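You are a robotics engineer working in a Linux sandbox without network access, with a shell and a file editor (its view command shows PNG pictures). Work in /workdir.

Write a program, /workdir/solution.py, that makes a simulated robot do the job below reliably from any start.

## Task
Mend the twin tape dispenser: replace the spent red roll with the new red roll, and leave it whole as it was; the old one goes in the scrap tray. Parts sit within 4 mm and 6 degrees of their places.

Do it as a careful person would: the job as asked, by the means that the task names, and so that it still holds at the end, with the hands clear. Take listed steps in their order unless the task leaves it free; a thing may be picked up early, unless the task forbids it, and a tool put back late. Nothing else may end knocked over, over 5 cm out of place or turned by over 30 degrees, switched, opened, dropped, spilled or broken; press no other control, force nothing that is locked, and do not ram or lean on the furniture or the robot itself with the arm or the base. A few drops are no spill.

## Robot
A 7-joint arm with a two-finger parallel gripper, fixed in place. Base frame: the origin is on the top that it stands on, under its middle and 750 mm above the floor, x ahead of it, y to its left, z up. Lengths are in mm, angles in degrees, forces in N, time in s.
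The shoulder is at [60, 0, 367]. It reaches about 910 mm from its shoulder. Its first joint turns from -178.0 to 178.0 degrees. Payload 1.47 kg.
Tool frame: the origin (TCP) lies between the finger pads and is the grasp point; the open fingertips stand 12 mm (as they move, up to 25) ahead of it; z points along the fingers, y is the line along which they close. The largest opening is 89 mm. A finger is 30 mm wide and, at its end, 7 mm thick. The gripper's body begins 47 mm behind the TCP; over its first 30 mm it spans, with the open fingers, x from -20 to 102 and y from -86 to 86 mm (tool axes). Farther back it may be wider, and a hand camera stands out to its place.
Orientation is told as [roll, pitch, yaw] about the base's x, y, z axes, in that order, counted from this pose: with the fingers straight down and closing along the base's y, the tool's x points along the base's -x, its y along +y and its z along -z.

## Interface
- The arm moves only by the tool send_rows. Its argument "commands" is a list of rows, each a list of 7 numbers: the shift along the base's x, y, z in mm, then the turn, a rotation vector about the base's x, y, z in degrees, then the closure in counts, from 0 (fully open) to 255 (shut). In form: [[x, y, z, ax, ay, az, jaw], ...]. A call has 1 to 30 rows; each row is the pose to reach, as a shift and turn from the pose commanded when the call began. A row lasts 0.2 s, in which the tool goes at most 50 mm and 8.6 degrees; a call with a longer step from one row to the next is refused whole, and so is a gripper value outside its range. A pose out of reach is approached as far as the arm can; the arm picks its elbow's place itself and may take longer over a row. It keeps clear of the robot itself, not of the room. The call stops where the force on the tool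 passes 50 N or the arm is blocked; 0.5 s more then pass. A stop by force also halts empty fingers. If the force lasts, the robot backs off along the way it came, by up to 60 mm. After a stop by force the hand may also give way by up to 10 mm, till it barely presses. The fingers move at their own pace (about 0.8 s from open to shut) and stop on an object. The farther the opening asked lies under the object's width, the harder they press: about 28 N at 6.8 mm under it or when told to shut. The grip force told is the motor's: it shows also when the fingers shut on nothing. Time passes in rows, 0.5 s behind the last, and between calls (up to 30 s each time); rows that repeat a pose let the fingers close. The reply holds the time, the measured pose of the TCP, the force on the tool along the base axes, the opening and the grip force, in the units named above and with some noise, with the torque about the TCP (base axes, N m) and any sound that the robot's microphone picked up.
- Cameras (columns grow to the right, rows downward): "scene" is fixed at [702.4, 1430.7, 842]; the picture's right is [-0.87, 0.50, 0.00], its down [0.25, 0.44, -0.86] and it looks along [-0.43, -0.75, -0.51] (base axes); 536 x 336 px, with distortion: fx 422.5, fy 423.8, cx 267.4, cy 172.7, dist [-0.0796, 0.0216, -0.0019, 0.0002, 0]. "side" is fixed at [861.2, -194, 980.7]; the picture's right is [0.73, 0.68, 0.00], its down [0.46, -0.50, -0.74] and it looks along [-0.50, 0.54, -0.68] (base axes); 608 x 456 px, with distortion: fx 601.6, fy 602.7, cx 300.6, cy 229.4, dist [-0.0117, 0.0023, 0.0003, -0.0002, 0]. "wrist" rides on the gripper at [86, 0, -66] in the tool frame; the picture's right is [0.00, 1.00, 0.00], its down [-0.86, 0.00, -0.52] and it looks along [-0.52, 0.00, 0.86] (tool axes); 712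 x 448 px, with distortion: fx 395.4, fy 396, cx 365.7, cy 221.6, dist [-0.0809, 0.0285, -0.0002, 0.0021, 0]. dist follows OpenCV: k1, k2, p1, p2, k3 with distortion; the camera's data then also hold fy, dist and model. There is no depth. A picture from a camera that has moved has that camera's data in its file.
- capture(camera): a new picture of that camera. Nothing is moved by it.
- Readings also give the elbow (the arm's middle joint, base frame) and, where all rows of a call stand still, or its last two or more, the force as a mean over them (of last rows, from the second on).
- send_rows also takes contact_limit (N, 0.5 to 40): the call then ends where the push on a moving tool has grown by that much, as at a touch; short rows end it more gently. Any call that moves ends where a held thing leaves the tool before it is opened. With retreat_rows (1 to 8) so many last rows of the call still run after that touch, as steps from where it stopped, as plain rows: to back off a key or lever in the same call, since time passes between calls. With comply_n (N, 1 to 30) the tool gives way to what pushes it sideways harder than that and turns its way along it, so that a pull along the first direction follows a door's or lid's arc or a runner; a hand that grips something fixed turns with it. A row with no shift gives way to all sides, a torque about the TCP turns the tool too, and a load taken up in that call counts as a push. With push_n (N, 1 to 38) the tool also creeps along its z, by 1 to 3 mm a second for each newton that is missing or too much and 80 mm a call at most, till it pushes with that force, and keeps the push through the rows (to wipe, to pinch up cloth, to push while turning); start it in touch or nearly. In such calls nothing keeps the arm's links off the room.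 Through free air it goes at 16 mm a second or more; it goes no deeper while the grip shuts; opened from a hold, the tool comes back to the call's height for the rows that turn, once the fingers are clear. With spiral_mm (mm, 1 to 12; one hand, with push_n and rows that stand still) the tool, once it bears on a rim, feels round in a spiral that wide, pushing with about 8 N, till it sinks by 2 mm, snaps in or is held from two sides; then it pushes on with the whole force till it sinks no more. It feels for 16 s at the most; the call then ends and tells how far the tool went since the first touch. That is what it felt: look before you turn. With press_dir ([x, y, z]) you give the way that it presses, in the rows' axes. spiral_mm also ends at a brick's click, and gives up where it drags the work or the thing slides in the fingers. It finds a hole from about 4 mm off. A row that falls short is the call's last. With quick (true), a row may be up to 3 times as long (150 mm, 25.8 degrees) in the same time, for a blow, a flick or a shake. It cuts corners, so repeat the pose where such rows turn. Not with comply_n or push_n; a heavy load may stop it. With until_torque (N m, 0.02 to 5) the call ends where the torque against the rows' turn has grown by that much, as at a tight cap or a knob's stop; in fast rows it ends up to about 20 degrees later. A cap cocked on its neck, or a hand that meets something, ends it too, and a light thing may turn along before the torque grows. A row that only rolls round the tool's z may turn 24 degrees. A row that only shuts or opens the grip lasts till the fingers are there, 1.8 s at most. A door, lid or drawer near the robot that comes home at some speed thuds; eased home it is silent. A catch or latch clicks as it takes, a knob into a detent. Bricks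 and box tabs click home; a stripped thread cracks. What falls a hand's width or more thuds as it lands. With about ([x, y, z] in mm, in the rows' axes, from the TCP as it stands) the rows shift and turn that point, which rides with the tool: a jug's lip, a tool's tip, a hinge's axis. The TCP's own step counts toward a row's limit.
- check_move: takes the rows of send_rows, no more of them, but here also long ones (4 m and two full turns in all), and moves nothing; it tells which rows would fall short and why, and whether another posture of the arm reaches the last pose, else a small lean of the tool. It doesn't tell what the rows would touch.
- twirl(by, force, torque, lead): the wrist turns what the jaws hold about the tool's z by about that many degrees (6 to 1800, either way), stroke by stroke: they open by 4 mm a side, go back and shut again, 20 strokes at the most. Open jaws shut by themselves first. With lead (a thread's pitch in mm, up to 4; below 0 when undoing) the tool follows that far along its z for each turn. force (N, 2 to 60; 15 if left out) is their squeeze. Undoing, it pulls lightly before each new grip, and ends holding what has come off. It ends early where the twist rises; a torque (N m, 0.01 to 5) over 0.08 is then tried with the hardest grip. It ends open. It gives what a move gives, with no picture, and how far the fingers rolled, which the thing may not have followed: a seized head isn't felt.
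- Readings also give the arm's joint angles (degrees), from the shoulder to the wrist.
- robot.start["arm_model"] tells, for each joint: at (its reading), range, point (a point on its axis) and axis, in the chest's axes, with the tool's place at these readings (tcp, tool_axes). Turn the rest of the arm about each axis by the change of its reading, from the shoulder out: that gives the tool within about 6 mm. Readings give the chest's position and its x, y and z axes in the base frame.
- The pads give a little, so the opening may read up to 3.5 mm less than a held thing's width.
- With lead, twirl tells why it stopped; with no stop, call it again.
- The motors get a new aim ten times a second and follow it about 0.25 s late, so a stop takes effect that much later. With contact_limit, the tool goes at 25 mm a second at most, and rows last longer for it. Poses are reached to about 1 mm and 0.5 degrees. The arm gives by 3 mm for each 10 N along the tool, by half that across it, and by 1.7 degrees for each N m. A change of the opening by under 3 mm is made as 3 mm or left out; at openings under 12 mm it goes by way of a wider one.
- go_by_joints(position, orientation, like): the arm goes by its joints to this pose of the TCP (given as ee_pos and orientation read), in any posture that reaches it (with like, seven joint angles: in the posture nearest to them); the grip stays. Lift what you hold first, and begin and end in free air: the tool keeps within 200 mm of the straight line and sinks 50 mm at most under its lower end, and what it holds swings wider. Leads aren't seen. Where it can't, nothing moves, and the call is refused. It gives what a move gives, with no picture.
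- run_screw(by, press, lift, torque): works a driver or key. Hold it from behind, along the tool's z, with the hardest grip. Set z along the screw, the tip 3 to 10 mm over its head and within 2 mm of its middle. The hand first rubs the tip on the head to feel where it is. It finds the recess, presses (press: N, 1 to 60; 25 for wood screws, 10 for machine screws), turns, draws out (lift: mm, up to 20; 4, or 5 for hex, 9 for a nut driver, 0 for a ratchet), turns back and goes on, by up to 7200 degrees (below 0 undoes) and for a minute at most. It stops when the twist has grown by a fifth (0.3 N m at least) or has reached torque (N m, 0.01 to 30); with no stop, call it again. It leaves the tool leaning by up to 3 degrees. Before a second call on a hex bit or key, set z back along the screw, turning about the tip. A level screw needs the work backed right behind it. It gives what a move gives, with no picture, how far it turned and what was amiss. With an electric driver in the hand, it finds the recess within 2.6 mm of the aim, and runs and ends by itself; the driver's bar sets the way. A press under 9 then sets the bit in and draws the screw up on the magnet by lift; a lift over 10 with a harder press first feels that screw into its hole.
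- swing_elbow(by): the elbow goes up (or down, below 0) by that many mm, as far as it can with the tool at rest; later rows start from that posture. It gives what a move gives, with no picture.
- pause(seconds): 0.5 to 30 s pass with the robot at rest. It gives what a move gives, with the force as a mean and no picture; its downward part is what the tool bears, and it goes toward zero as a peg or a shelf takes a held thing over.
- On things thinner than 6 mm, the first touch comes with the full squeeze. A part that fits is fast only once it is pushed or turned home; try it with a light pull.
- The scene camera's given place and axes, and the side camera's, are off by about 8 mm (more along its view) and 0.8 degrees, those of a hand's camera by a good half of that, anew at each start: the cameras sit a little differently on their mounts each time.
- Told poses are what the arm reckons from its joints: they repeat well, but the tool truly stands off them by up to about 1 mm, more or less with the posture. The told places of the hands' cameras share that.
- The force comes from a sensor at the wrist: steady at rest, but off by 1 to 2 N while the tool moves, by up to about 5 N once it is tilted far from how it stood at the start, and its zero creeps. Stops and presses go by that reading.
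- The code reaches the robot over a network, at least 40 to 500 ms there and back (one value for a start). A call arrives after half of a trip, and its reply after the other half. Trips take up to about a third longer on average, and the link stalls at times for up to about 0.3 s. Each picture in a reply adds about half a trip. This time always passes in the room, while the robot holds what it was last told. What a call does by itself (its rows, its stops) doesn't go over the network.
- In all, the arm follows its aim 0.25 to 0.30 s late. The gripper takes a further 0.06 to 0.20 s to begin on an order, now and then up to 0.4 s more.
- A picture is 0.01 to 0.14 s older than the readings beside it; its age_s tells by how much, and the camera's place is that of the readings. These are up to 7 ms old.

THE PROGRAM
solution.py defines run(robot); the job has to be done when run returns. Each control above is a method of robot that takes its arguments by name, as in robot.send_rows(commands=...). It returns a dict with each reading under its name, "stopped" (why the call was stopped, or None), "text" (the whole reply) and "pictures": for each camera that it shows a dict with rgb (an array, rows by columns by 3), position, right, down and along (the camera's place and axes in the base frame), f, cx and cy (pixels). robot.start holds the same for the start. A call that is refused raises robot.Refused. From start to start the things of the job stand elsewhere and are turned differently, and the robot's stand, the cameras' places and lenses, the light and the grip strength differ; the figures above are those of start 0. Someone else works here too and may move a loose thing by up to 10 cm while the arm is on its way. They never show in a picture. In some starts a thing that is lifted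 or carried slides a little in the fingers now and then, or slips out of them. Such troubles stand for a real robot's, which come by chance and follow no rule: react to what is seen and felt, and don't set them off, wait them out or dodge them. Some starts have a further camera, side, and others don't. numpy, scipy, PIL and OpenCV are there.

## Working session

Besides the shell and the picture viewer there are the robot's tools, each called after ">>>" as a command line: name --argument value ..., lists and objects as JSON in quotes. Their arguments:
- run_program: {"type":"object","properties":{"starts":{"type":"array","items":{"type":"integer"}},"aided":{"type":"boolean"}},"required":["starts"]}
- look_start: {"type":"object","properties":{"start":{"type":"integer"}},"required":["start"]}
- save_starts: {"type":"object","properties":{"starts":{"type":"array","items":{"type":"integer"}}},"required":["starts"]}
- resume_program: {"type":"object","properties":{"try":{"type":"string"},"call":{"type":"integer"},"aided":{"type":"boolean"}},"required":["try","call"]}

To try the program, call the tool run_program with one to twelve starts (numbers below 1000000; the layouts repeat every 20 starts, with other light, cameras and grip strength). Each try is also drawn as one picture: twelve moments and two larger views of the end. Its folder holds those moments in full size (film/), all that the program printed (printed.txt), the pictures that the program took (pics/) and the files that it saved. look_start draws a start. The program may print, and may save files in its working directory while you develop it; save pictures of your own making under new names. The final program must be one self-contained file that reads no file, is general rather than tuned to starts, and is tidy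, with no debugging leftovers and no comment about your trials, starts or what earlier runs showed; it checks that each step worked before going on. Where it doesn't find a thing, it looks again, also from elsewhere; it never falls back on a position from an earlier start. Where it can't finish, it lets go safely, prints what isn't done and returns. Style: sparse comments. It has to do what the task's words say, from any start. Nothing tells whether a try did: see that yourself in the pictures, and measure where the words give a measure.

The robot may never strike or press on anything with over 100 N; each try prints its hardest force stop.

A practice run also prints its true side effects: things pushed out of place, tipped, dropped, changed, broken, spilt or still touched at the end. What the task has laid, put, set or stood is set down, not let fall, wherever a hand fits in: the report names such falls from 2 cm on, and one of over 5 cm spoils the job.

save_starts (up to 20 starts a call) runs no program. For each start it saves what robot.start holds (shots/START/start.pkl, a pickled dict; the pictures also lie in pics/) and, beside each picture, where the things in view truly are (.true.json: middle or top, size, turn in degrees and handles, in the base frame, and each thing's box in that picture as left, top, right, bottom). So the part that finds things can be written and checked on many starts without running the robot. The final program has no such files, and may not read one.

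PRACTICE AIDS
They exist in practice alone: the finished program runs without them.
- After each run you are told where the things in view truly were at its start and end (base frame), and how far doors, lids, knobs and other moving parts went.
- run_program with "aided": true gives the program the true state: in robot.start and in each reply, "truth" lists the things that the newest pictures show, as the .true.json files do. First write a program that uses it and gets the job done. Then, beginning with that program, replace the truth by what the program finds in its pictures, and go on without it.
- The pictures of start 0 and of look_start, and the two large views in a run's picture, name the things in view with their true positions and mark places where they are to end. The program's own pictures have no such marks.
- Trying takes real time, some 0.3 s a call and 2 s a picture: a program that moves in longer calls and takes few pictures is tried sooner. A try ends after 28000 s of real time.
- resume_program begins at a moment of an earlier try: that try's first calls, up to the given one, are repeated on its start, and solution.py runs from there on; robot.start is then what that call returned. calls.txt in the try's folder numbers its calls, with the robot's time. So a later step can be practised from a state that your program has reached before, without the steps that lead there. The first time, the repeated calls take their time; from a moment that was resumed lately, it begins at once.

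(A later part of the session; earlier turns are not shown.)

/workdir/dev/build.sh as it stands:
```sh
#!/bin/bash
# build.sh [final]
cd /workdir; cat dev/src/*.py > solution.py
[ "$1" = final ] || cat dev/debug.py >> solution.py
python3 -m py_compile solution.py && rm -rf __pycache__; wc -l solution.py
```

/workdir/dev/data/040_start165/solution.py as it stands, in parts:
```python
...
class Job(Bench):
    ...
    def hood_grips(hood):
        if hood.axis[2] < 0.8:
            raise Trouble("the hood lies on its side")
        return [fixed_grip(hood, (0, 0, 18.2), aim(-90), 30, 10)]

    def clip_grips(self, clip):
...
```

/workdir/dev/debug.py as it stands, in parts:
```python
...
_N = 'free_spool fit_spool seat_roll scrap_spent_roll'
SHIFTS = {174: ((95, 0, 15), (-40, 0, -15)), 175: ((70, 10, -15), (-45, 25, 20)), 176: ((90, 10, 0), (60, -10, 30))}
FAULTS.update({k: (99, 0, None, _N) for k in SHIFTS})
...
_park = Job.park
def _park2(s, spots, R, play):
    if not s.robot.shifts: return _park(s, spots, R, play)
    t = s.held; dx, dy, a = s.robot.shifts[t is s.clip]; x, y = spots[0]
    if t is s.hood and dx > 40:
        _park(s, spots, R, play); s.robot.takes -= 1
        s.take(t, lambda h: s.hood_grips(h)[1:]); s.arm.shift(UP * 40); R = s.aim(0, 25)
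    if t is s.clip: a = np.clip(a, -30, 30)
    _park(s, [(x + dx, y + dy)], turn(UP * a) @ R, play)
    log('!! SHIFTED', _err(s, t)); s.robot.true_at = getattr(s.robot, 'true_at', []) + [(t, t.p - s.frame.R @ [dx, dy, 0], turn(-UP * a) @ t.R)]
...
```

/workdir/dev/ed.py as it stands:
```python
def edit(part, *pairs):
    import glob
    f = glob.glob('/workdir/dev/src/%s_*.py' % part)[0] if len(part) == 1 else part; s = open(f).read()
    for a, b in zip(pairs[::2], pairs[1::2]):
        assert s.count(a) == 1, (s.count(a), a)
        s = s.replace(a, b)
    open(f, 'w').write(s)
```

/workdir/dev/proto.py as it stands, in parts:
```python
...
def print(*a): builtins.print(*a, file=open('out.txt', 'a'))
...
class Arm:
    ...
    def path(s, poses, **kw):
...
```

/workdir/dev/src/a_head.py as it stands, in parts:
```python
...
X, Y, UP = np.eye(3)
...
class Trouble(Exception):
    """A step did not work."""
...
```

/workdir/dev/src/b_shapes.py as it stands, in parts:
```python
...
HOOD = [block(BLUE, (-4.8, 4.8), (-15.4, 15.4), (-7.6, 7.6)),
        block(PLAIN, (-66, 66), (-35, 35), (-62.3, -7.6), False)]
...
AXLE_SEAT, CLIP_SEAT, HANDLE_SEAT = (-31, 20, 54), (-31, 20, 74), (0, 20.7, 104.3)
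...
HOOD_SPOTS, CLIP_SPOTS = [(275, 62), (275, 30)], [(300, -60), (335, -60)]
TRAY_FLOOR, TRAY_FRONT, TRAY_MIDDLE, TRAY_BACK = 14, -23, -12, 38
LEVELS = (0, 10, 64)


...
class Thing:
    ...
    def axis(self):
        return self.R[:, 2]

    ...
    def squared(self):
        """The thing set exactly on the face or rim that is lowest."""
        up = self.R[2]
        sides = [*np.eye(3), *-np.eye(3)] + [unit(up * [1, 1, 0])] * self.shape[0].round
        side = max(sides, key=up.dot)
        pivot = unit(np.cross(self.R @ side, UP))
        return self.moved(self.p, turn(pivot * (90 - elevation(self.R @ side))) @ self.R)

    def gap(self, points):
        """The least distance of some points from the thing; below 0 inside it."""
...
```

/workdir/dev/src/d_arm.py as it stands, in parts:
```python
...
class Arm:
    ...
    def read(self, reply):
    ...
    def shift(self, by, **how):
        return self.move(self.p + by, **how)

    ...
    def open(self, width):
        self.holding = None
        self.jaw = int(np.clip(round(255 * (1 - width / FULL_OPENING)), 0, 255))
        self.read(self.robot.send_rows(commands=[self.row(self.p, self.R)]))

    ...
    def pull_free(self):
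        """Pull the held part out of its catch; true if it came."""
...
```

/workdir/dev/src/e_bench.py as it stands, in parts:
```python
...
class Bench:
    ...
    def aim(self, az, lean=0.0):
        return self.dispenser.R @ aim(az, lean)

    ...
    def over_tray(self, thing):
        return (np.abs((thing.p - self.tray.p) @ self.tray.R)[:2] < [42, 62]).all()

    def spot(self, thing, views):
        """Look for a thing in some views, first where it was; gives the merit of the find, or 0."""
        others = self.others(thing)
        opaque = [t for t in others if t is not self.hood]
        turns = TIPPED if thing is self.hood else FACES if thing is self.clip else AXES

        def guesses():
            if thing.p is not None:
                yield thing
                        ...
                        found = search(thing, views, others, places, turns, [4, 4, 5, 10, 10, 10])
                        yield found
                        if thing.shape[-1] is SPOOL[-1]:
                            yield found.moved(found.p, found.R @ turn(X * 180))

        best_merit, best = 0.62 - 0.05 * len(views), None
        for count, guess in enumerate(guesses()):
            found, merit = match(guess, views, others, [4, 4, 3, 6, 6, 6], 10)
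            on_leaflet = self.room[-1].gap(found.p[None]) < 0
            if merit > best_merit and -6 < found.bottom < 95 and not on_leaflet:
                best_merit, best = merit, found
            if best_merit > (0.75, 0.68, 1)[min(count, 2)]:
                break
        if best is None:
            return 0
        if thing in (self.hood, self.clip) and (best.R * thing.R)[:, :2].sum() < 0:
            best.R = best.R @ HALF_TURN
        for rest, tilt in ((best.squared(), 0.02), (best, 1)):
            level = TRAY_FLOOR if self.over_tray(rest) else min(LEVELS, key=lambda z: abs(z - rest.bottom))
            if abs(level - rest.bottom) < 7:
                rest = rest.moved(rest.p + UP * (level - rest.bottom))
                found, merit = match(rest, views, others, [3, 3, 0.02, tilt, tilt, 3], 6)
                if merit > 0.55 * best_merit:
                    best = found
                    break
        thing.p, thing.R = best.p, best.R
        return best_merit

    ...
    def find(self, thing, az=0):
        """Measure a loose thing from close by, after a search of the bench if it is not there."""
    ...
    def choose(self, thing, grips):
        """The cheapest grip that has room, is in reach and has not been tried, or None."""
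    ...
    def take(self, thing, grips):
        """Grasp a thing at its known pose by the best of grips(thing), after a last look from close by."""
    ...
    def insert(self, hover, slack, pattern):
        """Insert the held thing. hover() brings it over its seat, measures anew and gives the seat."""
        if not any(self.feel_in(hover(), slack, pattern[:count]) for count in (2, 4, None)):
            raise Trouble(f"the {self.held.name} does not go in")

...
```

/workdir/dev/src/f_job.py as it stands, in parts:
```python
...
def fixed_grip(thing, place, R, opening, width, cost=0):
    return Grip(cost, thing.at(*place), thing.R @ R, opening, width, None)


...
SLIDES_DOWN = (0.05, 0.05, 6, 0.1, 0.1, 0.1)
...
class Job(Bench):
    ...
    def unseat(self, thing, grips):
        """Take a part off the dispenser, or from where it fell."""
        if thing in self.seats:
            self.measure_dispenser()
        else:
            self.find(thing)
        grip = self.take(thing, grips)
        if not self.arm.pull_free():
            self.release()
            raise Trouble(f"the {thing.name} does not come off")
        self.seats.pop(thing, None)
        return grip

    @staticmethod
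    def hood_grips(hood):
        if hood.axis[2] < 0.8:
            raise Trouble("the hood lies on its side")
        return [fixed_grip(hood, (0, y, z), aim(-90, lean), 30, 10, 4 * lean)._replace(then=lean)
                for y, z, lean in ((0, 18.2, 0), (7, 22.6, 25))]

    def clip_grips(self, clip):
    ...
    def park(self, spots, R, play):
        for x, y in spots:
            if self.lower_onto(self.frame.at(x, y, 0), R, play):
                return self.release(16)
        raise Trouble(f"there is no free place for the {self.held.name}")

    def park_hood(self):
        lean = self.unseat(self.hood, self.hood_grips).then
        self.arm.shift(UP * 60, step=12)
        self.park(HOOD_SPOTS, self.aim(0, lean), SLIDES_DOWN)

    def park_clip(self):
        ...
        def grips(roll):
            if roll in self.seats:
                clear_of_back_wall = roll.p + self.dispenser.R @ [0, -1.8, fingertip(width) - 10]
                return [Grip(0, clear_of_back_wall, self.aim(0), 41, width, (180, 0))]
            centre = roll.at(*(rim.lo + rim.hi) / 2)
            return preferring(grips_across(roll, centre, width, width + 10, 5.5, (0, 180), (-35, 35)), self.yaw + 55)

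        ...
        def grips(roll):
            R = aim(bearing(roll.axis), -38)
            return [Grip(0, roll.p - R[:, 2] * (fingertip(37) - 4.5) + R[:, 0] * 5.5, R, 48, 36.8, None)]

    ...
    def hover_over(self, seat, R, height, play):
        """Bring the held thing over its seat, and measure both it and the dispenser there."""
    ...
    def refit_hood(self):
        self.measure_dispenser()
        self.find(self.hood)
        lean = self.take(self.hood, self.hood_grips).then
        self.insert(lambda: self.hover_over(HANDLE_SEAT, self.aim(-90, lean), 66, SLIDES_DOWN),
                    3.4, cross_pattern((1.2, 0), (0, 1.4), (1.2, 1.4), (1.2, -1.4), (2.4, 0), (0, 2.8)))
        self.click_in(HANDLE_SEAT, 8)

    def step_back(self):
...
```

```bash
cd /workdir && grep -v "check_dispenser True\| feel " runs/042_start174/out.txt | sed -n '/does not go in/,$p' | cut -c1-170 | tail -n +8 | head -70; echo; sed -n '/INJECTED/,$p' runs/042_start168/out.txt | cut -c1-170 | head -12
```

```text
!! TROUBLE 334 521.4 the hood does not go in ['refit_hood', 'insert']
   348 550.4 spot True 0.90/2 hood at [377.2  53.6  62.3] rise 90 err [-0.8 -0.2 -0. ] tilt 0
   349 550.4 choose az 13 lean 25 then 25
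   356 563.8 take [-3.6 -0.  23. ] hood at [376.7  53.1  62.3] rise 90 err [-1.3 -0.7 -0. ] tilt 0 w 9.9 [0.89]
       357 565.9 ['stopped in row 4: the held thing left the tool; the commanded pose is now the measured one'] [0.7, -0.3, 0.6]
!! TROUBLE 357 565.9 the part slipped out of the fingers ['refit_hood', 'insert', '<genexpr>', '<lambda>', 'hover_over', 'travel', 'move', 'read', 'halt']
   365 580.0 spot False 0.00/2 hood at [376.7  53.1  62.3] rise 90 err [34.9  8.5  0. ] tilt 0
   369 587.9 spot False 0.00/4 hood at [376.7  53.1  62.3] rise 90 err [34.9  8.5  0. ] tilt 0
   372 597.0 spot False 0.00/1 hood at [376.7  53.1  62.3] rise 90 err [34.9  8.5  0. ] tilt 0
   374 601.7 spot False 0.00/1 hood at [376.7  53.1  62.3] rise 90 err [34.9  8.5  0. ] tilt 0
   376 604.9 spot False 0.00/1 hood at [376.7  53.1  62.3] rise 90 err [34.9  8.5  0. ] tilt 0
   378 610.6 spot False 0.00/1 hood at [376.7  53.1  62.3] rise 90 err [34.9  8.5  0. ] tilt 0
   380 613.9 spot False 0.00/1 hood at [376.7  53.1  62.3] rise 90 err [34.9  8.5  0. ] tilt 0
   382 617.3 spot False 0.00/1 hood at [376.7  53.1  62.3] rise 90 err [34.9  8.5  0. ] tilt 0
!! TROUBLE 382 617.3 the hood is not to be seen ['refit_hood', 'find']
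   388 627.0 spot False 0.00/2 hood at [376.5  53.4  62.3] rise 90 err [34.9  8.6  0. ] tilt 0
   392 635.1 spot False 0.00/4 hood at [376.5  53.4  62.3] rise 90 err [34.9  8.6  0. ] tilt 0
   395 644.0 spot False 0.00/1 hood at [376.5  53.4  62.3] rise 90 err [34.9  8.6  0. ] tilt 0
   397 648.9 spot False 0.00/1 hood at [376.5  53.4  62.3] rise 90 err [34.9  8.6  0. ] tilt 0
   399 652.2 spot True 0.69/1 hood at [ 60.3 -64.2  67.5] rise 36 err [-259.1 -107.8   16.6] tilt 0
   403 658.8 spot True 0.95/2 hood at [ 77.8 -46.2  71.4] rise 28 err [-240.3  -96.5   23.7] tilt 0
!! TROUBLE 403 658.8 the hood lies on its side ['refit_hood', 'take', 'hood_grips']
   409 666.9 spot True 0.63/2 hood at [ 81.9 -43.9  71.3] rise 29 err [-236.6  -94.    22.9] tilt 0
   413 674.6 spot False 0.00/4 hood at [ 77.8 -46.1  71.4] rise 28 err [-240.3  -96.5   23.7] tilt 0
   415 687.9 spot False 0.00/1 hood at [ 77.8 -46.1  71.4] rise 28 err [-240.3  -96.5   23.7] tilt 0
   417 692.6 spot False 0.00/1 hood at [ 77.8 -46.1  71.4] rise 28 err [-240.3  -96.5   23.7] tilt 0
   419 695.9 spot False 0.00/1 hood at [ 77.8 -46.1  71.4] rise 28 err [-240.3  -96.5   23.7] tilt 0
   421 701.0 spot True 0.92/1 hood at [341.2  44.   62.3] rise 90 err [-0.5 -0.8 -0. ] tilt 0
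   426 712.3 spot False 0.00/2 hood at [341.2  44.   62.3] rise 90 err [-0.5 -0.8 -0. ] tilt 0
   430 721.5 spot False 0.00/4 hood at [341.2  44.   62.3] rise 90 err [-0.5 -0.8 -0. ] tilt 0
   433 734.7 spot False 0.00/1 hood at [341.2  44.   62.3] rise 90 err [-0.5 -0.8 -0. ] tilt 0
   435 738.4 spot False 0.00/1 hood at [341.2  44.   62.3] rise 90 err [-0.5 -0.8 -0. ] tilt 0
!! TROUBLE 435 738.4 the hood is not to be seen ['refit_hood', 'find']
   441 748.1 spot False 0.00/2 hood at [341.3  43.9  62.3] rise 90 err [-0.5 -0.8 -0. ] tilt 0
   445 756.0 spot False 0.00/4 hood at [341.3  43.9  62.3] rise 90 err [-0.5 -0.8 -0. ] tilt 0
   447 764.6 spot False 0.00/1 hood at [341.3  43.9  62.3] rise 90 err [-0.5 -0.8 -0. ] tilt 0
   449 769.1 spot False 0.00/1 hood at [341.3  43.9  62.3] rise 90 err [-0.5 -0.8 -0. ] tilt 0
   451 772.3 spot True 0.91/1 hood at [341.3  44.5  62.3] rise 90 err [-0.5 -0.2 -0. ] tilt 0
   455 780.0 spot False 0.00/2 hood at [341.3  44.5  62.3] rise 90 err [-0.5 -0.2 -0. ] tilt 0
   459 787.8 spot False 0.00/4 hood at [341.3  44.5  62.3] rise 90 err [-0.5 -0.2 -0. ] tilt 0
   462 799.2 spot True 0.98/1 hood at [341.6  43.9  62.3] rise 90 err [-0.2 -0.8 -0. ] tilt 0
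   467 809.9 spot True 0.87/2 hood at [341.1  44.2  62.3] rise 90 err [-0.7 -0.5 -0. ] tilt 0
   468 809.9 choose az 44 lean 25 then 25
   475 823.7 take [-3.6 -0.  24.5] hood at [341.4  43.1  62.3] rise 90 err [-0.4 -1.5 -0. ] tilt 0 w 9.9 [0.95]
   479 831.3 check_hold [-3.6 -0.  24.5] hood at [ -0.3  20.7 170.8] rise 90 err [-0.5  1.2 -0.5] tilt 0 [0.56, 0.56, 0.48]
   493 852.0 check_hold [-3.6 -0.  24.5] hood at [ -0.2  20.8 170.9] rise 90 err [-0.6  1.2 -0.4] tilt 1 [0.56, 0.64, 0.72]
       511 881.1 ['heard: snap'] [-0.2, -5.4, 19.7]
   512 882.0 press True hood at [  0.6  21.5 104.3] rise 90
STEP_BACK 514 885.3
cpu 165.964870849

!! INJECTED DROP 57 clip 54.499999999999986
!! TROUBLE 60 90.0 the part slipped out of the fingers ['park_clip', '_park2', 'park', 'lower_onto', 'travel', 'move', 'read', 'halt']
   66 98.0 spot True 0.93/2 clip at [ 18.3 160.7   8.9] rise 0 err [ 0.4  0.4 -0.1] tilt 90
   70 104.7 spot True 0.90/2 clip at [ 17.9 160.9   8.9] rise 0 err [-0.   0.7 -0.1] tilt 90
   70 104.7 choose False
   70 104.7 choose False
   70 104.7 choose False
   70 104.7 drag_clear False
!! TROUBLE 70 104.7 there is no room to take the clip ['park_clip', 'right_clip', 'take']
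   74 110.1 spot True 0.91/2 clip at [ 17.9 160.9   8.9] rise 0 err [-0.   0.6 -0.1] tilt 90
   74 110.1 choose False
   74 110.1 choose False
```

```bash
cd /workdir && cp -r runs/042_start174 dev/data/ && python3 dev/replay.py 042_start174 353 369 | cut -c1-200; timeout 570 python3 dev/show.py 042_start174 2 1 363 365 367 369 403 426
```

```text
353 capture {'camera': 'wrist'} | None None None None  
354 send_rows 1 rows -> [ -0.1   2.    0.    0.    0.    0.  169. ] {} | 559.2 [190.7, 771.3, 121.6] [0.9, -0.2, 0.8] 29.9  
355 send_rows 13 rows -> [ -1.3   5.7 -36.7   0.    0.    0.  169. ] {'contact_limit': 3.5} | 562.5 [189.3, 777.5, 84.7] [1.0, -0.5, 0.9] 29.9  
356 send_rows 1 rows -> [  0.   0.   0.   0.   0.   0. 255.] {} | 563.8 [189.2, 777.6, 84.9] [0.9, -0.3, 0.8] 9.9  
357 send_rows 4 rows -> [  0.   0.  80.   0.   0.   0. 255.] {} | 565.9 [189.8, 776.4, 163.6] [0.7, -0.3, 0.6] 0.0 stopped in row 4: the held thing left the tool; the commande 
358 send_rows 1 rows -> [  0.   0.   0.   0.   0.   0. 169.] {} | 567.4 [189.9, 776.3, 163.4] [1.0, -0.2, 1.0] 29.9  
359 pause {'seconds': 1.5} | 569.5 [190.0, 776.3, 163.4] [1.0, -0.2, 1.0] 29.9  
360 go_by_joints {'position': [248.0, 408.0, 170.0], 'orientation': [0.0, 0.0, -179.0], 'like': [65.0, 11.0, 0.0, 132.0, 0.0, 37.0, 64.0]} | 572.4 [249.0, 407.9, 169.7] [0.8, -0.2, 0.6] 29.9  
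361 capture {'camera': 'wrist'} | None None None None  
362 go_by_joints {'position': [224.0, 735.0, 167.0], 'orientation': [0.0, -18.0, 91.0], 'like': [82.0, 57.0, -10.0, 64.0, 18.0, 43.0, 156.0]} | 578.5 [223.3, 734.5, 167.2] [0.9, -0.1, 0.9] 29.9  
363 capture {'camera': 'wrist'} | None None None None  
364 go_by_joints {'position': [154.0, 733.0, 167.0], 'orientation': [0.0, -18.0, 91.0], 'like': [95.0, 54.0, -20.0, 70.0, 27.0, 42.0, 156.0]} | 580.0 [153.8, 733.5, 167.4] [0.6, 0.1, 0.9] 29.9  
365 capture {'camera': 'wrist'} | None None None None  
366 go_by_joints {'position': [224.0, 735.0, 167.0], 'orientation': [0.0, -18.0, 91.0], 'like': [82.0, 57.0, -10.0, 64.0, 18.0, 43.0, 156.0]} | 586.4 [222.5, 734.9, 167.7] [0.8, -0.4, 0.8] 29.9  
367 capture {'camera': 'wrist'} | None None None None  
368 go_by_joints {'position': [154.0, 733.0, 167.0], 'orientation': [0.0, -18.0, 91.0], 'like': [95.0, 54.0, -20.0, 70.0, 27.0, 42.0, 156.0]} | 587.9 [153.7, 733.2, 167.2] [0.8, -0.3, 0.9] 29.9  
369 capture {'camera': 'wrist'} | None None None None  
stop: end 427
```

View /tmp/m.png

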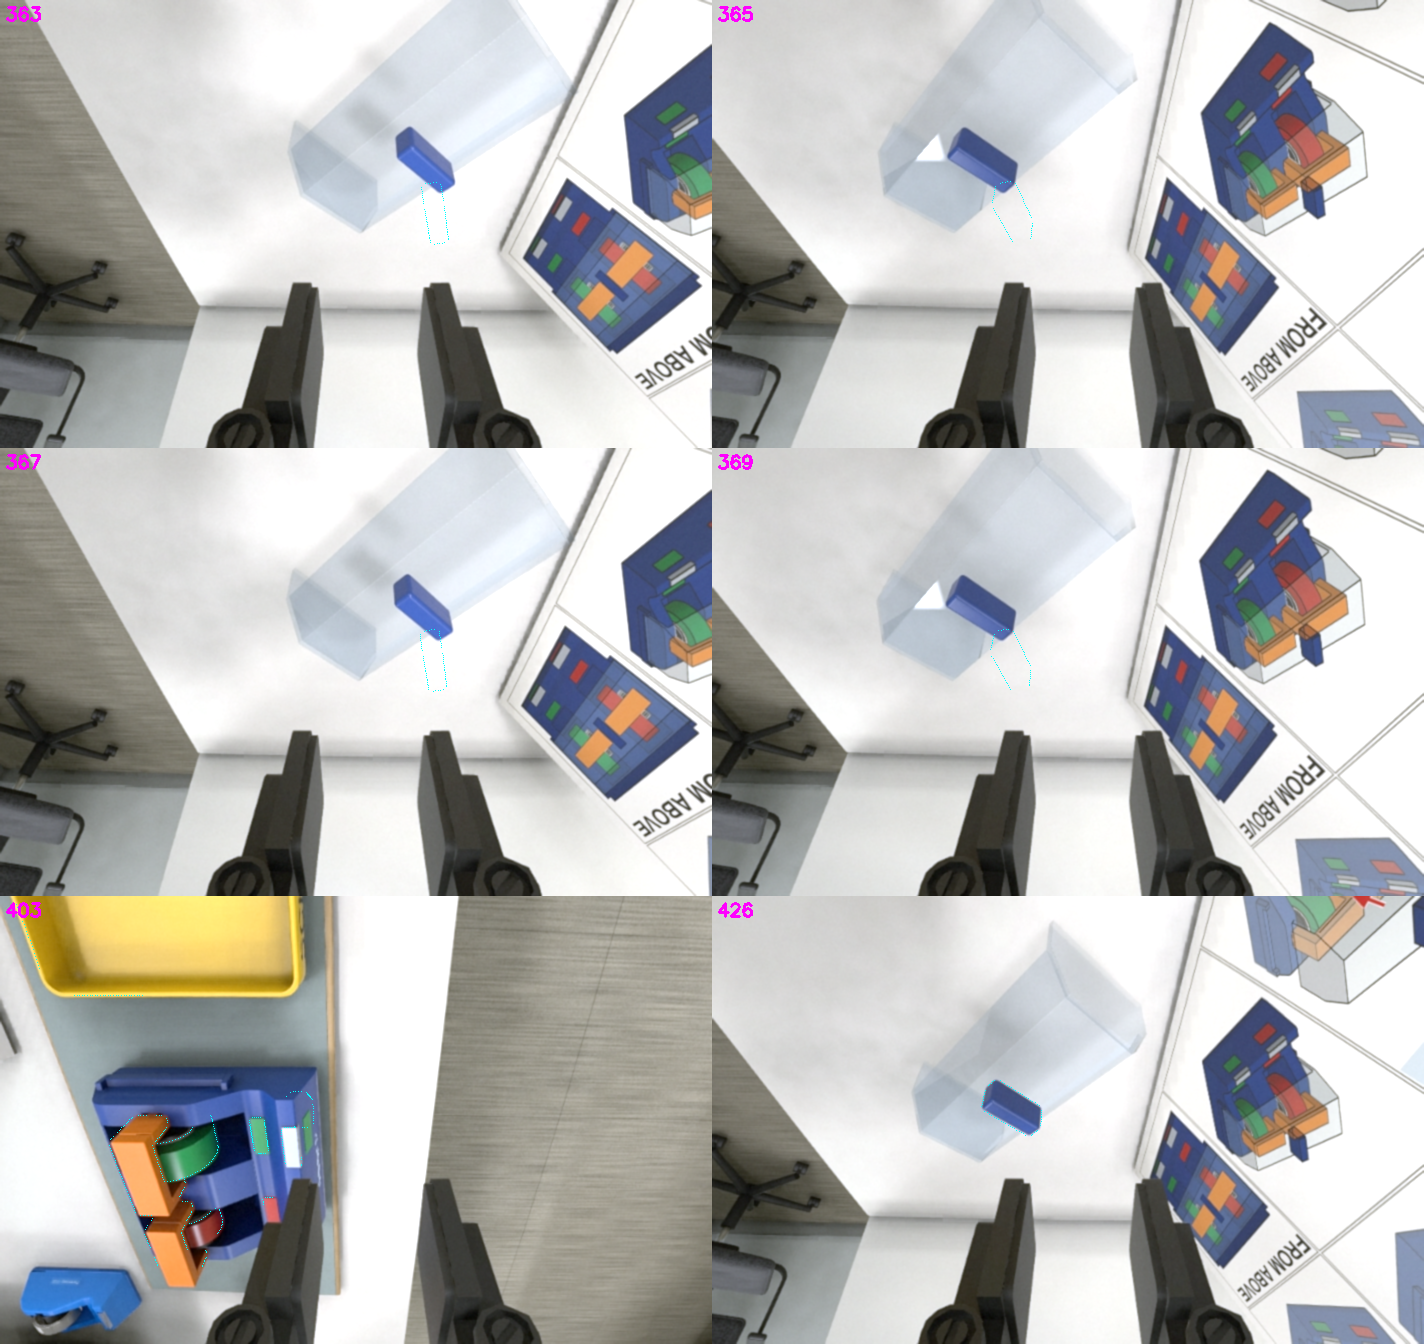

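```bash
cd /workdir && cat > /tmp/e.py <<'E'
import sys; sys.path.insert(0,'/workdir/dev')
from ed import edit
edit('e','''            on_leaflet = self.room[-1].gap(found.p[None]) < 0
            if merit > best_merit and -6 < found.bottom < 95 and not on_leaflet:
''','''            if merit > best_merit and self.plausible(found):
''','''    def spot(self, thing, views):''','''    def plausible(self, find):
        """Whether a find is at a likely height, is no drawing on the leaflet and, if the hood, is upright."""
        upright = find.shape is not HOOD or find.axis[2] > 0.8
        return upright and -6 < find.squared().bottom < 95 and self.room[-1].gap(find.p[None]) > 0

    def spot(self, thing, views):''','''            level = TRAY_FLOOR if self.over_tray(rest) else min(LEVELS, key=lambda z: abs(z - rest.bottom))
''','''            levels = [TRAY_FLOOR] if self.over_tray(rest) else [0, BOARD_TOP] + [WELL_RIM] * (thing is self.new)
            level = min(levels, key=lambda z: abs(z - rest.bottom))
''')
edit('b','''TRAY_FLOOR, TRAY_FRONT, TRAY_MIDDLE, TRAY_BACK = 14, -23, -12, 38
LEVELS = (0, 10, 64)
''','''TRAY_FRONT, TRAY_MIDDLE, TRAY_BACK = -23, -12, 38
BOARD_TOP, TRAY_FLOOR, WELL_RIM = 10, 14, 64
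''')
edit('f','''        if hood.axis[2] < 0.8:
            raise Trouble("the hood lies on its side")
        return [fixed_grip(hood, (0, y, z), aim(-90, lean), 30, 10, 4 * lean)._replace(then=lean)
                for y, z, lean in ((0, 18.2, 0), (7, 22.6, 25))]
''','''        return [fixed_grip(hood, (0, 0, 18.2), aim(-90), 30, 10)]
''','''        lean = self.unseat(self.hood, self.hood_grips).then
        self.arm.shift(UP * 60, step=12)
        self.park(HOOD_SPOTS, self.aim(0, lean), SLIDES_DOWN)
''','''        def grips(hood):
            return self.hood_grips(hood) + [fixed_grip(hood, (0, 7, 22.6), aim(-90, 25), 30, 10, 100)]

        grip = self.unseat(self.hood, grips)
        self.arm.shift(UP * 60, step=12)
        self.park(HOOD_SPOTS, self.aim(0, 25 if grip.R is None else 0), SLIDES_DOWN)
''','''        self.find(self.hood)
        lean = self.take(self.hood, self.hood_grips).then
        self.insert(lambda: self.hover_over(HANDLE_SEAT, self.aim(-90, lean), 66, SLIDES_DOWN),''','''        self.find(self.hood)
        if self.hood.axis[2] < 0.997 or not self.choose(self.hood, self.hood_grips(self.hood)):
            self.park_hood()
            self.find(self.hood)
        self.take(self.hood, self.hood_grips)
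        self.insert(lambda: self.hover_over(HANDLE_SEAT, self.aim(-90), 66, SLIDES_DOWN),''')
edit('f','''        grip = self.unseat(self.hood, grips)
        self.arm.shift(UP * 60, step=12)
        self.park(HOOD_SPOTS, self.aim(0, 25 if grip.R is None else 0), SLIDES_DOWN)
''','''        self.unseat(self.hood, grips)
        self.arm.shift(UP * 60, step=12)
        self.park(HOOD_SPOTS, self.aim(0) @ aim(-90).T @ self.in_hand.R.T, SLIDES_DOWN)
''','''        grip = self.take(thing, grips)
        if not self.arm.pull_free():''','''        self.take(thing, grips)
        if not self.arm.pull_free():''','''        self.seats.pop(thing, None)
        return grip
''','''        self.seats.pop(thing, None)
''')
s=open('/workdir/dev/debug.py').read()
s=s.replace("if t is s.hood and dx > 40:","if any(t is u for u, _, _ in s.robot.true_at): return _park(s, spots, R, play)\n    if t is s.hood and dx > 40:")
s=s.replace("s.take(t, lambda h: s.hood_grips(h)[1:])","s.take(t, lambda h: [fixed_grip(h, (0, 7, 22.6), aim(-90, 25), 30, 10)])")
s=s.replace("176: ((90, 10, 0), (60, -10, 30))","176: ((90, 10, 0), (35, 5, 30))")
open('/workdir/dev/debug.py','w').write(s)
E
python3 /tmp/e.py; dev/build.sh
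```

```text
1585 solution.py
```

>>> run_program --starts '[174,176,200,208,213,215]' --aided true

```text
start 174: the program ran to its end; ended at 460 s after 270 calls; force stops 0; side effects: none; picture: runs/043_start174/film.png
truly, at the start (base frame, mm): ribbed spool middle [230.0, 441.0, 54.0], turned 63.0 degrees; ribbed spool middle [230.0, 379.0, 54.0], turned 66.0 degrees; green roll middle [230.0, 441.0, 54.0], turned 63.0 degrees; spool clip middle [230.0, 441.0, 74.0], turned 90.0 degrees; red roll middle [264.0, 238.0, 20.0], turned -2.0 degrees; spool clip middle [230.0, 379.0, 74.0], turned 90.0 degrees; dust hood middle [229.0, 410.0, 77.0], turned 90.0 degrees; spent red roll middle [230.0, 379.0, 54.0], turned 66.0 degrees; scrap tray top [240.0, 572.0, 14.0], turned 90.0 degrees; full tape roll middle [-17.0, 393.0, 6.0], turned 90.0 degrees; tape spool middle [51.0, 224.0, 33.0], turned 118.0 degrees; nearly used-up tape roll middle [51.0, 221.0, 33.0], turned 106.0 degrees; tape dispenser middle [66.0, 224.0, 22.0], turned 91.0 degrees; tape dispenser leaflet middle [11.0, 686.0, 133.0], turned 89.0 degrees; adapter lead middle [-223.0, 488.0, -36.0]; cable hatch flap middle [-247.0, 600.0, 27.0], turned to 37.0 degrees (shut 0.0, open 100.0)
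truly, at the end (base frame, mm): ribbed spool middle [229.0, 440.0, 54.0], turned 180.0 degrees; ribbed spool middle [229.0, 378.0, 54.0], turned 180.0 degrees; green roll middle [229.0, 440.0, 54.0], turned 180.0 degrees; spool clip middle [229.0, 440.0, 74.0], turned 91.0 degrees; red roll middle [264.0, 238.0, 20.0], turned -2.0 degrees; spool clip middle [229.0, 378.0, 74.0], turned 91.0 degrees; dust hood middle [228.0, 409.0, 77.0], turned 91.0 degrees; spent red roll middle [229.0, 378.0, 54.0], turned 180.0 degrees; scrap tray top [238.0, 570.0, 14.0], turned 90.0 degrees; twin tape dispenser middle [249.0, 409.0, 37.0], turned 91.0 degrees; tape work board middle [230.0, 430.0, 5.0], turned 90.0 degrees; scrap tray middle [238.0, 570.0, 24.0], turned 90.0 degrees; tape spool middle [51.0, 224.0, 33.0], turned 118.0 degrees; nearly used-up tape roll middle [51.0, 221.0, 33.0], turned 106.0 degrees; tape dispenser middle [66.0, 224.0, 22.0], turned 91.0 degrees; full tape roll middle [-17.0, 393.0, 6.0], turned 90.0 degrees
truly, parts that move: cable hatch flap turns from 0 (shut) to 100 (open) degrees: 37 at the start, 37 to 37 on the way, 37 at the end; top pedestal drawer slides from 0 (shut) to 405 (open) mm: 0 at the start, 0 to 0 on the way, 0 at the end
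refit_clip: the part slipped out of the fingers
The new red roll is in, clip and hood are back on, and the spent roll is in the tray.

start 176: the program ran to its end; ended at 411 s after 230 calls; force stops 0; side effects: none; picture: runs/043_start176/film.png
truly, at the start (base frame, mm): ribbed spool middle [130.0, 441.0, 54.0], turned 61.0 degrees; ribbed spool middle [130.0, 379.0, 54.0], turned 64.0 degrees; green roll middle [130.0, 441.0, 54.0], turned 61.0 degrees; spool clip middle [130.0, 441.0, 74.0], turned 90.0 degrees; red roll middle [100.0, 286.0, 20.0], turned -3.0 degrees; spool clip middle [130.0, 379.0, 74.0], turned 90.0 degrees; dust hood middle [129.0, 410.0, 77.0], turned 90.0 degrees; spent red roll middle [130.0, 379.0, 54.0], turned 64.0 degrees; scrap tray top [140.0, 572.0, 14.0], turned 90.0 degrees; twin tape dispenser middle [150.0, 410.0, 37.0], turned 90.0 degrees; tape work board middle [130.0, 430.0, 5.0], turned 90.0 degrees; scrap tray middle [140.0, 572.0, 24.0], turned 90.0 degrees; tape spool middle [-49.0, 224.0, 33.0], turned 118.0 degrees
truly, at the end (base frame, mm): ribbed spool middle [130.0, 441.0, 54.0], turned 180.0 degrees; ribbed spool middle [130.0, 379.0, 54.0], turned 180.0 degrees; green roll middle [130.0, 441.0, 54.0], turned 180.0 degrees; spool clip middle [130.0, 441.0, 74.0], turned 90.0 degrees; red roll middle [100.0, 286.0, 20.0], turned -3.0 degrees; spool clip middle [130.0, 379.0, 74.0], turned 90.0 degrees; dust hood middle [129.0, 410.0, 77.0], turned 90.0 degrees; spent red roll middle [130.0, 379.0, 54.0], turned 180.0 degrees; scrap tray top [140.0, 572.0, 14.0], turned 90.0 degrees; twin tape dispenser middle [150.0, 410.0, 37.0], turned 90.0 degrees; tape work board middle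 [130.0, 430.0, 5.0], turned 90.0 degrees; scrap tray middle [140.0, 572.0, 24.0], turned 90.0 degrees; tape spool middle [-49.0, 224.0, 33.0], turned 118.0 degrees; nearly used-up tape roll middle [-49.0, 221.0, 33.0], turned 106.0 degrees; tape dispenser middle [-34.0, 224.0, 22.0], turned 91.0 degrees; full tape roll middle [-117.0, 393.0, 6.0], turned 90.0 degrees
truly, parts that move: top pedestal drawer slides from 0 (shut) to 405 (open) mm: 0 at the start, 0 to 0 on the way, 0 at the end; cable hatch flap turns from 0 (shut) to 100 (open) degrees: 37 at the start, 37 to 37 on the way, 37 at the end
The new red roll is in, clip and hood are back on, and the spent roll is in the tray.

start 200: the program ran to its end; ended at 400 s after 285 calls; force stops 0; side effects: none; picture: runs/043_start200/film.png
truly, at the start (base frame, mm): ribbed spool middle [180.0, 391.0, 54.0], turned 64.0 degrees; ribbed spool middle [180.0, 329.0, 54.0], turned 67.0 degrees; green roll middle [180.0, 391.0, 54.0], turned 64.0 degrees; spool clip middle [180.0, 391.0, 74.0], turned 90.0 degrees; red roll middle [240.0, 200.0, 20.0], turned 159.0 degrees; spool clip middle [180.0, 329.0, 74.0], turned 90.0 degrees; dust hood middle [179.0, 360.0, 77.0], turned 90.0 degrees; spent red roll middle [180.0, 329.0, 54.0], turned 67.0 degrees; scrap tray top [190.0, 522.0, 14.0], turned 90.0 degrees; twin tape dispenser middle [200.0, 360.0, 37.0], turned 90.0 degrees; tape work board middle [180.0, 380.0, 5.0], turned 90.0 degrees; scrap tray middle [190.0, 522.0, 24.0], turned 90.0 degrees; tape dispenser middle [16.0, 174.0, 22.0], turned 91.0 degrees
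truly, at the end (base frame, mm): ribbed spool middle [179.0, 389.0, 54.0], turned 179.0 degrees; ribbed spool middle [180.0, 327.0, 54.0], turned 0.0 degrees; green roll middle [179.0, 389.0, 54.0], turned 179.0 degrees; spool clip middle [179.0, 390.0, 74.0], turned 91.0 degrees; red roll middle [180.0, 327.0, 54.0], turned 0.0 degrees; spool clip middle [179.0, 328.0, 74.0], turned 90.0 degrees; dust hood middle [178.0, 359.0, 77.0], turned 90.0 degrees; spent red roll middle [151.0, 522.0, 24.0], turned 162.0 degrees; scrap tray top [190.0, 522.0, 14.0], turned 90.0 degrees; twin tape dispenser middle [199.0, 359.0, 37.0], turned 91.0 degrees; tape work board middle [180.0, 380.0, 5.0], turned 90.0 degrees; scrap tray middle [190.0, 522.0, 24.0], turned 90.0 degrees; tape dispenser middle [16.0, 174.0, 22.0], turned 91.0 degrees; full tape roll middle [-67.0, 343.0, 6.0], turned 90.0 degrees
truly, parts that move: top pedestal drawer slides from 0 (shut) to 405 (open) mm: 0 at the start, 0 to 0 on the way, 0 at the end; cable hatch flap turns from 0 (shut) to 100 (open) degrees: 37 at the start, 37 to 37 on the way, 37 at the end
The new red roll is in, clip and hood are back on, and the spent roll is in the tray.

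start 208: the program ran to its end; ended at 463 s after 306 calls; force stops 0; side effects: none; picture: runs/043_start208/film.png
truly, at the start (base frame, mm): ribbed spool middle [391.0, 20.0, 54.0], turned -25.0 degrees; green roll middle [391.0, 20.0, 54.0], turned -25.0 degrees; spool clip middle [391.0, 20.0, 74.0], turned 0.0 degrees; red roll middle [263.0, 123.0, 17.0], turned 114.0 degrees; spool clip middle [329.0, 20.0, 74.0], turned 0.0 degrees; dust hood middle [360.0, 21.0, 77.0], turned 0.0 degrees; spent red roll middle [329.0, 20.0, 54.0], turned -24.0 degrees; scrap tray top [522.0, 10.0, 14.0], turned 0.0 degrees; twin tape dispenser middle [360.0, 0.0, 37.0], turned 0.0 degrees; scrap tray middle [522.0, 10.0, 24.0], turned 0.0 degrees; tape work board middle [380.0, 20.0, 5.0], turned 0.0 degrees; tape dispenser leaflet middle [698.0, 255.0, 133.0], turned 5.0 degrees; full tape roll middle [343.0, 267.0, 6.0], turned 0.0 degrees; nearly used-up tape roll middle [171.0, 198.0, 33.0], turned 16.0 degrees; tape dispenser middle [174.0, 184.0, 22.0], turned 1.0 degrees
truly, at the end (base frame, mm): ribbed spool middle [391.0, 20.0, 54.0], turned 88.0 degrees; ribbed spool middle [329.0, 20.0, 54.0], turned 90.0 degrees; green roll middle [391.0, 20.0, 54.0], turned 88.0 degrees; spool clip middle [391.0, 20.0, 74.0], turned 0.0 degrees; red roll middle [329.0, 20.0, 54.0], turned -90.0 degrees; spool clip middle [329.0, 20.0, 74.0], turned 0.0 degrees; dust hood middle [360.0, 21.0, 77.0], turned 0.0 degrees; spent red roll middle [523.0, 48.0, 24.0], turned 71.0 degrees; scrap tray top [522.0, 10.0, 14.0], turned 0.0 degrees; twin tape dispenser middle [360.0, 0.0, 37.0], turned 0.0 degrees; tape work board middle [380.0, 20.0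, 5.0], turned 0.0 degrees; scrap tray middle [522.0, 10.0, 24.0], turned 0.0 degrees; tape spool middle [174.0, 198.0, 33.0], turned 28.0 degrees; nearly used-up tape roll middle [171.0, 198.0, 33.0], turned 16.0 degrees; tape dispenser middle [174.0, 184.0, 22.0], turned 1.0 degrees; full tape roll middle [343.0, 267.0, 6.0], turned 0.0 degrees
truly, parts that move: top pedestal drawer slides from 0 (shut) to 405 (open) mm: 0 at the start, 0 to 0 on the way, 0 at the end; cable hatch flap turns from 0 (shut) to 100 (open) degrees: 37 at the start, 37 to 37 on the way, 37 at the end
fit_spool: the new roll has moved
fit_spool: there is no room to take the new roll
The new red roll is in, clip and hood are back on, and the spent roll is in the tray.

start 213: the program ran to its end; ended at 479 s after 297 calls; force stops 0; side effects: none; picture: runs/043_start213/film.png
truly, at the start (base frame, mm): green roll middle [230.0, 391.0, 54.0], turned 67.0 degrees; spool clip middle [230.0, 391.0, 74.0], turned 90.0 degrees; red roll middle [215.0, 168.0, 16.0], turned -87.0 degrees; spool clip middle [230.0, 329.0, 74.0], turned 90.0 degrees; dust hood middle [229.0, 360.0, 77.0], turned 90.0 degrees; spent red roll middle [230.0, 329.0, 54.0], turned 67.0 degrees; scrap tray top [240.0, 522.0, 14.0], turned 90.0 degrees; twin tape dispenser middle [250.0, 360.0, 37.0], turned 90.0 degrees
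truly, at the end (base frame, mm): ribbed spool middle [229.0, 391.0, 54.0], turned 173.0 degrees; ribbed spool middle [229.0, 329.0, 54.0], turned 0.0 degrees; green roll middle [229.0, 391.0, 54.0], turned 173.0 degrees; spool clip middle [229.0, 391.0, 74.0], turned 90.0 degrees; red roll middle [229.0, 329.0, 54.0], turned -180.0 degrees; spool clip middle [229.0, 329.0, 74.0], turned 90.0 degrees; dust hood middle [228.0, 360.0, 77.0], turned 90.0 degrees; spent red roll middle [204.0, 522.0, 24.0], turned 162.0 degrees; scrap tray top [240.0, 523.0, 14.0], turned 90.0 degrees; twin tape dispenser middle [249.0, 360.0, 37.0], turned 90.0 degrees; tape work board middle [230.0, 381.0, 5.0], turned 90.0 degrees; scrap tray middle [240.0, 523.0, 24.0], turned 90.0 degrees; tape dispenser middle [66.0, 174.0, 22.0], turned 91.0 degrees; full tape roll middle [-17.0, 343.0, 6.0], turned 90.0 degrees; tape dispenser leaflet middle [-24.0, 596.0, 133.0], turned 87.0 degrees
truly, parts that move: top pedestal drawer slides from 0 (shut) to 405 (open) mm: 0 at the start, 0 to 0 on the way, 0 at the end; cable hatch flap turns from 0 (shut) to 100 (open) degrees: 37 at the start, 37 to 37 on the way, 37 at the end
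The new red roll is in, clip and hood are back on, and the spent roll is in the tray.

start 215: the program ran to its end; ended at 458 s after 227 calls; force stops 0; side effects: red lane clip on the floor; picture: runs/043_start215/film.png
truly, at the start (base frame, mm): ribbed spool middle [230.0, 441.0, 54.0], turned 65.0 degrees; ribbed spool middle [230.0, 379.0, 54.0], turned 65.0 degrees; green roll middle [230.0, 441.0, 54.0], turned 65.0 degrees; spool clip middle [230.0, 441.0, 74.0], turned 90.0 degrees; red roll middle [132.0, 435.0, 18.0], turned 38.0 degrees; spool clip middle [230.0, 379.0, 74.0], turned 90.0 degrees; dust hood middle [229.0, 410.0, 77.0], turned 90.0 degrees; spent red roll middle [230.0, 379.0, 54.0], turned 65.0 degrees; scrap tray top [240.0, 572.0, 14.0], turned 90.0 degrees; twin tape dispenser middle [250.0, 410.0, 37.0], turned 90.0 degrees; tape work board middle [230.0, 430.0, 5.0], turned 90.0 degrees; tape spool middle [51.0, 224.0, 33.0], turned 118.0 degrees; nearly used-up tape roll middle [51.0, 221.0, 33.0], turned 106.0 degrees; tape dispenser middle [66.0, 224.0, 22.0], turned 91.0 degrees; scrap tray middle [240.0, 572.0, 24.0], turned 90.0 degrees; full tape roll middle [-17.0, 393.0, 6.0], turned 90.0 degrees
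truly, at the end (base frame, mm): ribbed spool middle [229.0, 439.0, 54.0], turned 179.0 degrees; ribbed spool middle [229.0, 377.0, 54.0], turned 179.0 degrees; green roll middle [229.0, 439.0, 54.0], turned 179.0 degrees; spool clip middle [228.0, 439.0, 74.0], turned 90.0 degrees; red roll middle [132.0, 435.0, 18.0], turned 38.0 degrees; spool clip middle [803.0, -158.0, -733.0], turned -10.0 degrees; dust hood middle [188.0, 686.0, 35.0], turned 180.0 degrees; spent red roll middle [229.0, 377.0, 54.0], turned 179.0 degrees; scrap tray top [240.0, 572.0, 14.0], turned 90.0 degrees; tape spool middle [51.0, 224.0, 33.0], turned 118.0 degrees; nearly used-up tape roll middle [51.0, 221.0, 33.0], turned 106.0 degrees; twin tape dispenser middle [249.0, 408.0, 37.0], turned 90.0 degrees; tape dispenser middle [66.0, 224.0, 22.0], turned 91.0 degrees; tape work board middle [230.0, 430.0, 5.0], turned 90.0 degrees; full tape roll middle [-17.0, 393.0, 6.0], turned 90.0 degrees; scrap tray middle [240.0, 572.0, 24.0], turned 90.0 degrees
truly, parts that move: top pedestal drawer slides from 0 (shut) to 405 (open) mm: 0 at the start, 0 to 0 on the way, 0 at the end
park_clip: the part slipped out of the fingers
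park_clip: the clip is not to be seen
park_clip: the clip is not to be seen
park_clip: the clip is not to be seen
park_clip: the clip is not to be seen
park_clip: the clip is not to be seen
park_clip: the clip is not to be seen
park_clip: the clip is not to be seen
Stopped, since the clip is not to be seen. Not done: take off the clip; take the spent roll off its spool; click the new roll onto the spool; seat the new roll; put the clip back; leave the spent roll in the tray; put the hood back; bring the hand clear.
```

```bash
cd /workdir && cp -r runs/043_start215 runs/043_start208 dev/data/; sed -n '/PARK_CLIP/,$p' runs/043_start215/out.txt | cut -c1-200 | head -9; python3 dev/replay.py 043_start215 50 64 | cut -c1-260; grep -B4 -A6 "TROUBLE" runs/043_start174/out.txt | cut -c1-200
```

```text
PARK_CLIP 48 74.5
   50 77.1 check_dispenser True rise 90 err [-0.8  1.1  0. ] tilt 0 [0.99]
   51 77.1 choose az 0 lean -30 then None
   54 82.4 check_dispenser True rise 90 err [-0.8  1.1  0. ] tilt 0 [0.81]
   57 89.0 take [-1.7 -0.  35.3] clip at [-31.  20.  74.] rise 90 err [0.1 1.  0. ] tilt 0 w 18.0 [0.81]
       58 90.1 ['heard: pop'] [-0.6, 0.1, -0.5]
       64 100.1 ['heard: thud', 'stopped in row 4: the held thing left the tool; the commanded pose is now the measured one'] [0.6, 0.4, 0.1]
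!! TROUBLE 64 100.1 the part slipped out of the fingers ['park_clip', '_park2', 'park', 'lower_onto', 'travel', 'move', 'read', 'halt']
       65 101.6 ['heard: thud, thud'] [0.8, 0.5, 0.0]
50 capture {'camera': 'wrist'} | None None None None  
51 check_move 2 rows -> [-21.4 -13.1 -70.6 -23.6  23.5  88.  180. ] {} | None None None None  
52 send_rows 1 rows -> [  0.   0.   0.   0.   0.   0. 157.] {} | 79.7 [249.5, 410.0, 169.6] [0.1, 0.2, -0.3] 34.0  
53 go_by_joints {'position': [228.0, 407.0, 140.0], 'orientation': [0.0, -30.0, -90.0], 'like': [72.0, 32.0, 0.0, 105.0, -9.0, 72.0, -13.0]} | 82.4 [228.0, 406.9, 139.5] [-0.3, -0.1, -0.1] 34.0  
54 capture {'camera': 'wrist'} | None None None None  
55 send_rows 1 rows -> [  0.  -3.   0.   0.   0.   0. 157.] {} | 84.1 [227.7, 403.9, 139.8] [-0.5, 0.1, -0.2] 34.0  
56 send_rows 13 rows -> [  0.2  -7.2 -35.4   0.    0.    0.  157. ] {'contact_limit': 3.5} | 87.6 [228.3, 396.3, 103.7] [-0.6, 0.0, -0.1] 34.0  
57 send_rows 1 rows -> [  0.   0.   0.   0.   0.   0. 255.] {} | 89.0 [228.4, 396.4, 104.0] [0.2, 0.2, -0.1] 18.0  
58 send_rows 1 rows -> [  0.    0.    1.7   0.    0.    0.  255. ] {} | 90.1 [228.3, 396.2, 106.0] [-0.6, 0.1, -0.5] 18.0  ['heard: pop']
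59 send_rows 3 rows -> [  0.   0.  30.   0.   0.   0. 255.] {} | 91.6 [228.1, 396.5, 135.8] [-0.5, 0.0, -0.2] 18.0  
60 send_rows 2 rows -> [  0.    0.   42.6   0.    0.    0.  255. ] {} | 93.3 [227.9, 395.9, 178.0] [-0.5, -0.1, -0.6] 18.0  
61 go_by_joints {'position': [252.0, 468.0, 179.0], 'orientation': [-23.0, -11.0, -78.0], 'like': [64.0, 35.0, -2.0, 93.0, 13.0, 76.0, -43.0]} | 94.9 [251.5, 468.0, 178.7] [-0.3, 0.4, -0.5] 18.0  
62 go_by_joints {'position': [275.0, 540.0, 179.0], 'orientation': [-30.0, 18.0, -75.0], 'like': [59.0, 40.0, -3.0, 88.0, 36.0, 70.0, -71.0]} | 96.6 [274.7, 539.3, 178.3] [-0.2, 0.4, -0.4] 18.0  
63 go_by_joints {'position': [322.0, 683.0, 179.0], 'orientation': [0.0, 60.0, -65.0], 'like': [59.0, 50.0, 0.0, 84.0, 87.0, 46.0, -123.0]} | 98.7 [322.3, 682.6, 178.3] [0.7, 0.3, -0.4] 18.0  
64 send_rows 21 rows -> [   0.    0. -100.    0.    0.    0.  255.] {'contact_limit': 5} | 100.1 [321.9, 683.1, 162.2] [0.6, 0.4, 0.1] 0.0 stopped in row 4: the held thing left the tool; the commande ['heard: thud']
   88 132.6 choose False
   89 132.6 choose az -169 lean 0 then (-116, 0, 18)
   95 150.3 take [-3.7  0.  36. ] clip at [261.5 -64.1  24.5] rise 0 err [ 0.   0.1 -0.5] tilt 90 w 18.0 [1.0]
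       97 152.8 ['stopped in row 1: the held thing left the tool; the commanded pose is now the measured one'] [0.1, -0.2, 0.1]
!! TROUBLE 97 152.8 the part slipped out of the fingers ['refit_clip', 'right_clip', 'put_in_tray', 'lower_onto', 'travel', 'move', 'read', 'halt']
   105 163.6 spot True 0.96/2 clip at [ 242.5 -106.9   17.2] rise -90
   109 170.3 spot True 0.97/2 clip at [ 242.1 -106.6   17.2] rise -90
   109 170.3 choose False
   110 170.3 choose az -77 lean 30 then (89, 30, 18)
   117 188.7 take [-14.   0.   9.] clip at [ 242.1 -106.1   17.2] rise -90 w 18.0 [1.0]
   123 199.3 check_hold [-13.9   0.    9.2] clip at [163.4  -6.3  66.2] rise -90 err [-1.   0.4  0.2] tilt 180 [0.4, 0.4, 0.4]
```

```bash
cd /workdir && cat > solution.py <<'E'
import numpy as np
from scipy.spatial.transform import Rotation
def run(robot):
    for k in range(3):
        r = robot.capture(camera="wrist")
        s = robot.start
        R = Rotation.from_euler("xyz", s["orientation"], degrees=True).as_matrix() @ np.diag([-1., 1, -1])
        for t in r["truth"]:
            if t["name"] == "spool clip": print(s["time_s"], s["grip_width"], s["grasp_force"], t["centre"], t["tilt"], ((np.array(t["centre"]) - s["ee_pos"]) @ R).round(1))
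        s2 = robot.pause(seconds=1); print(s2["grip_width"])
E
```

```text
(no output)
```

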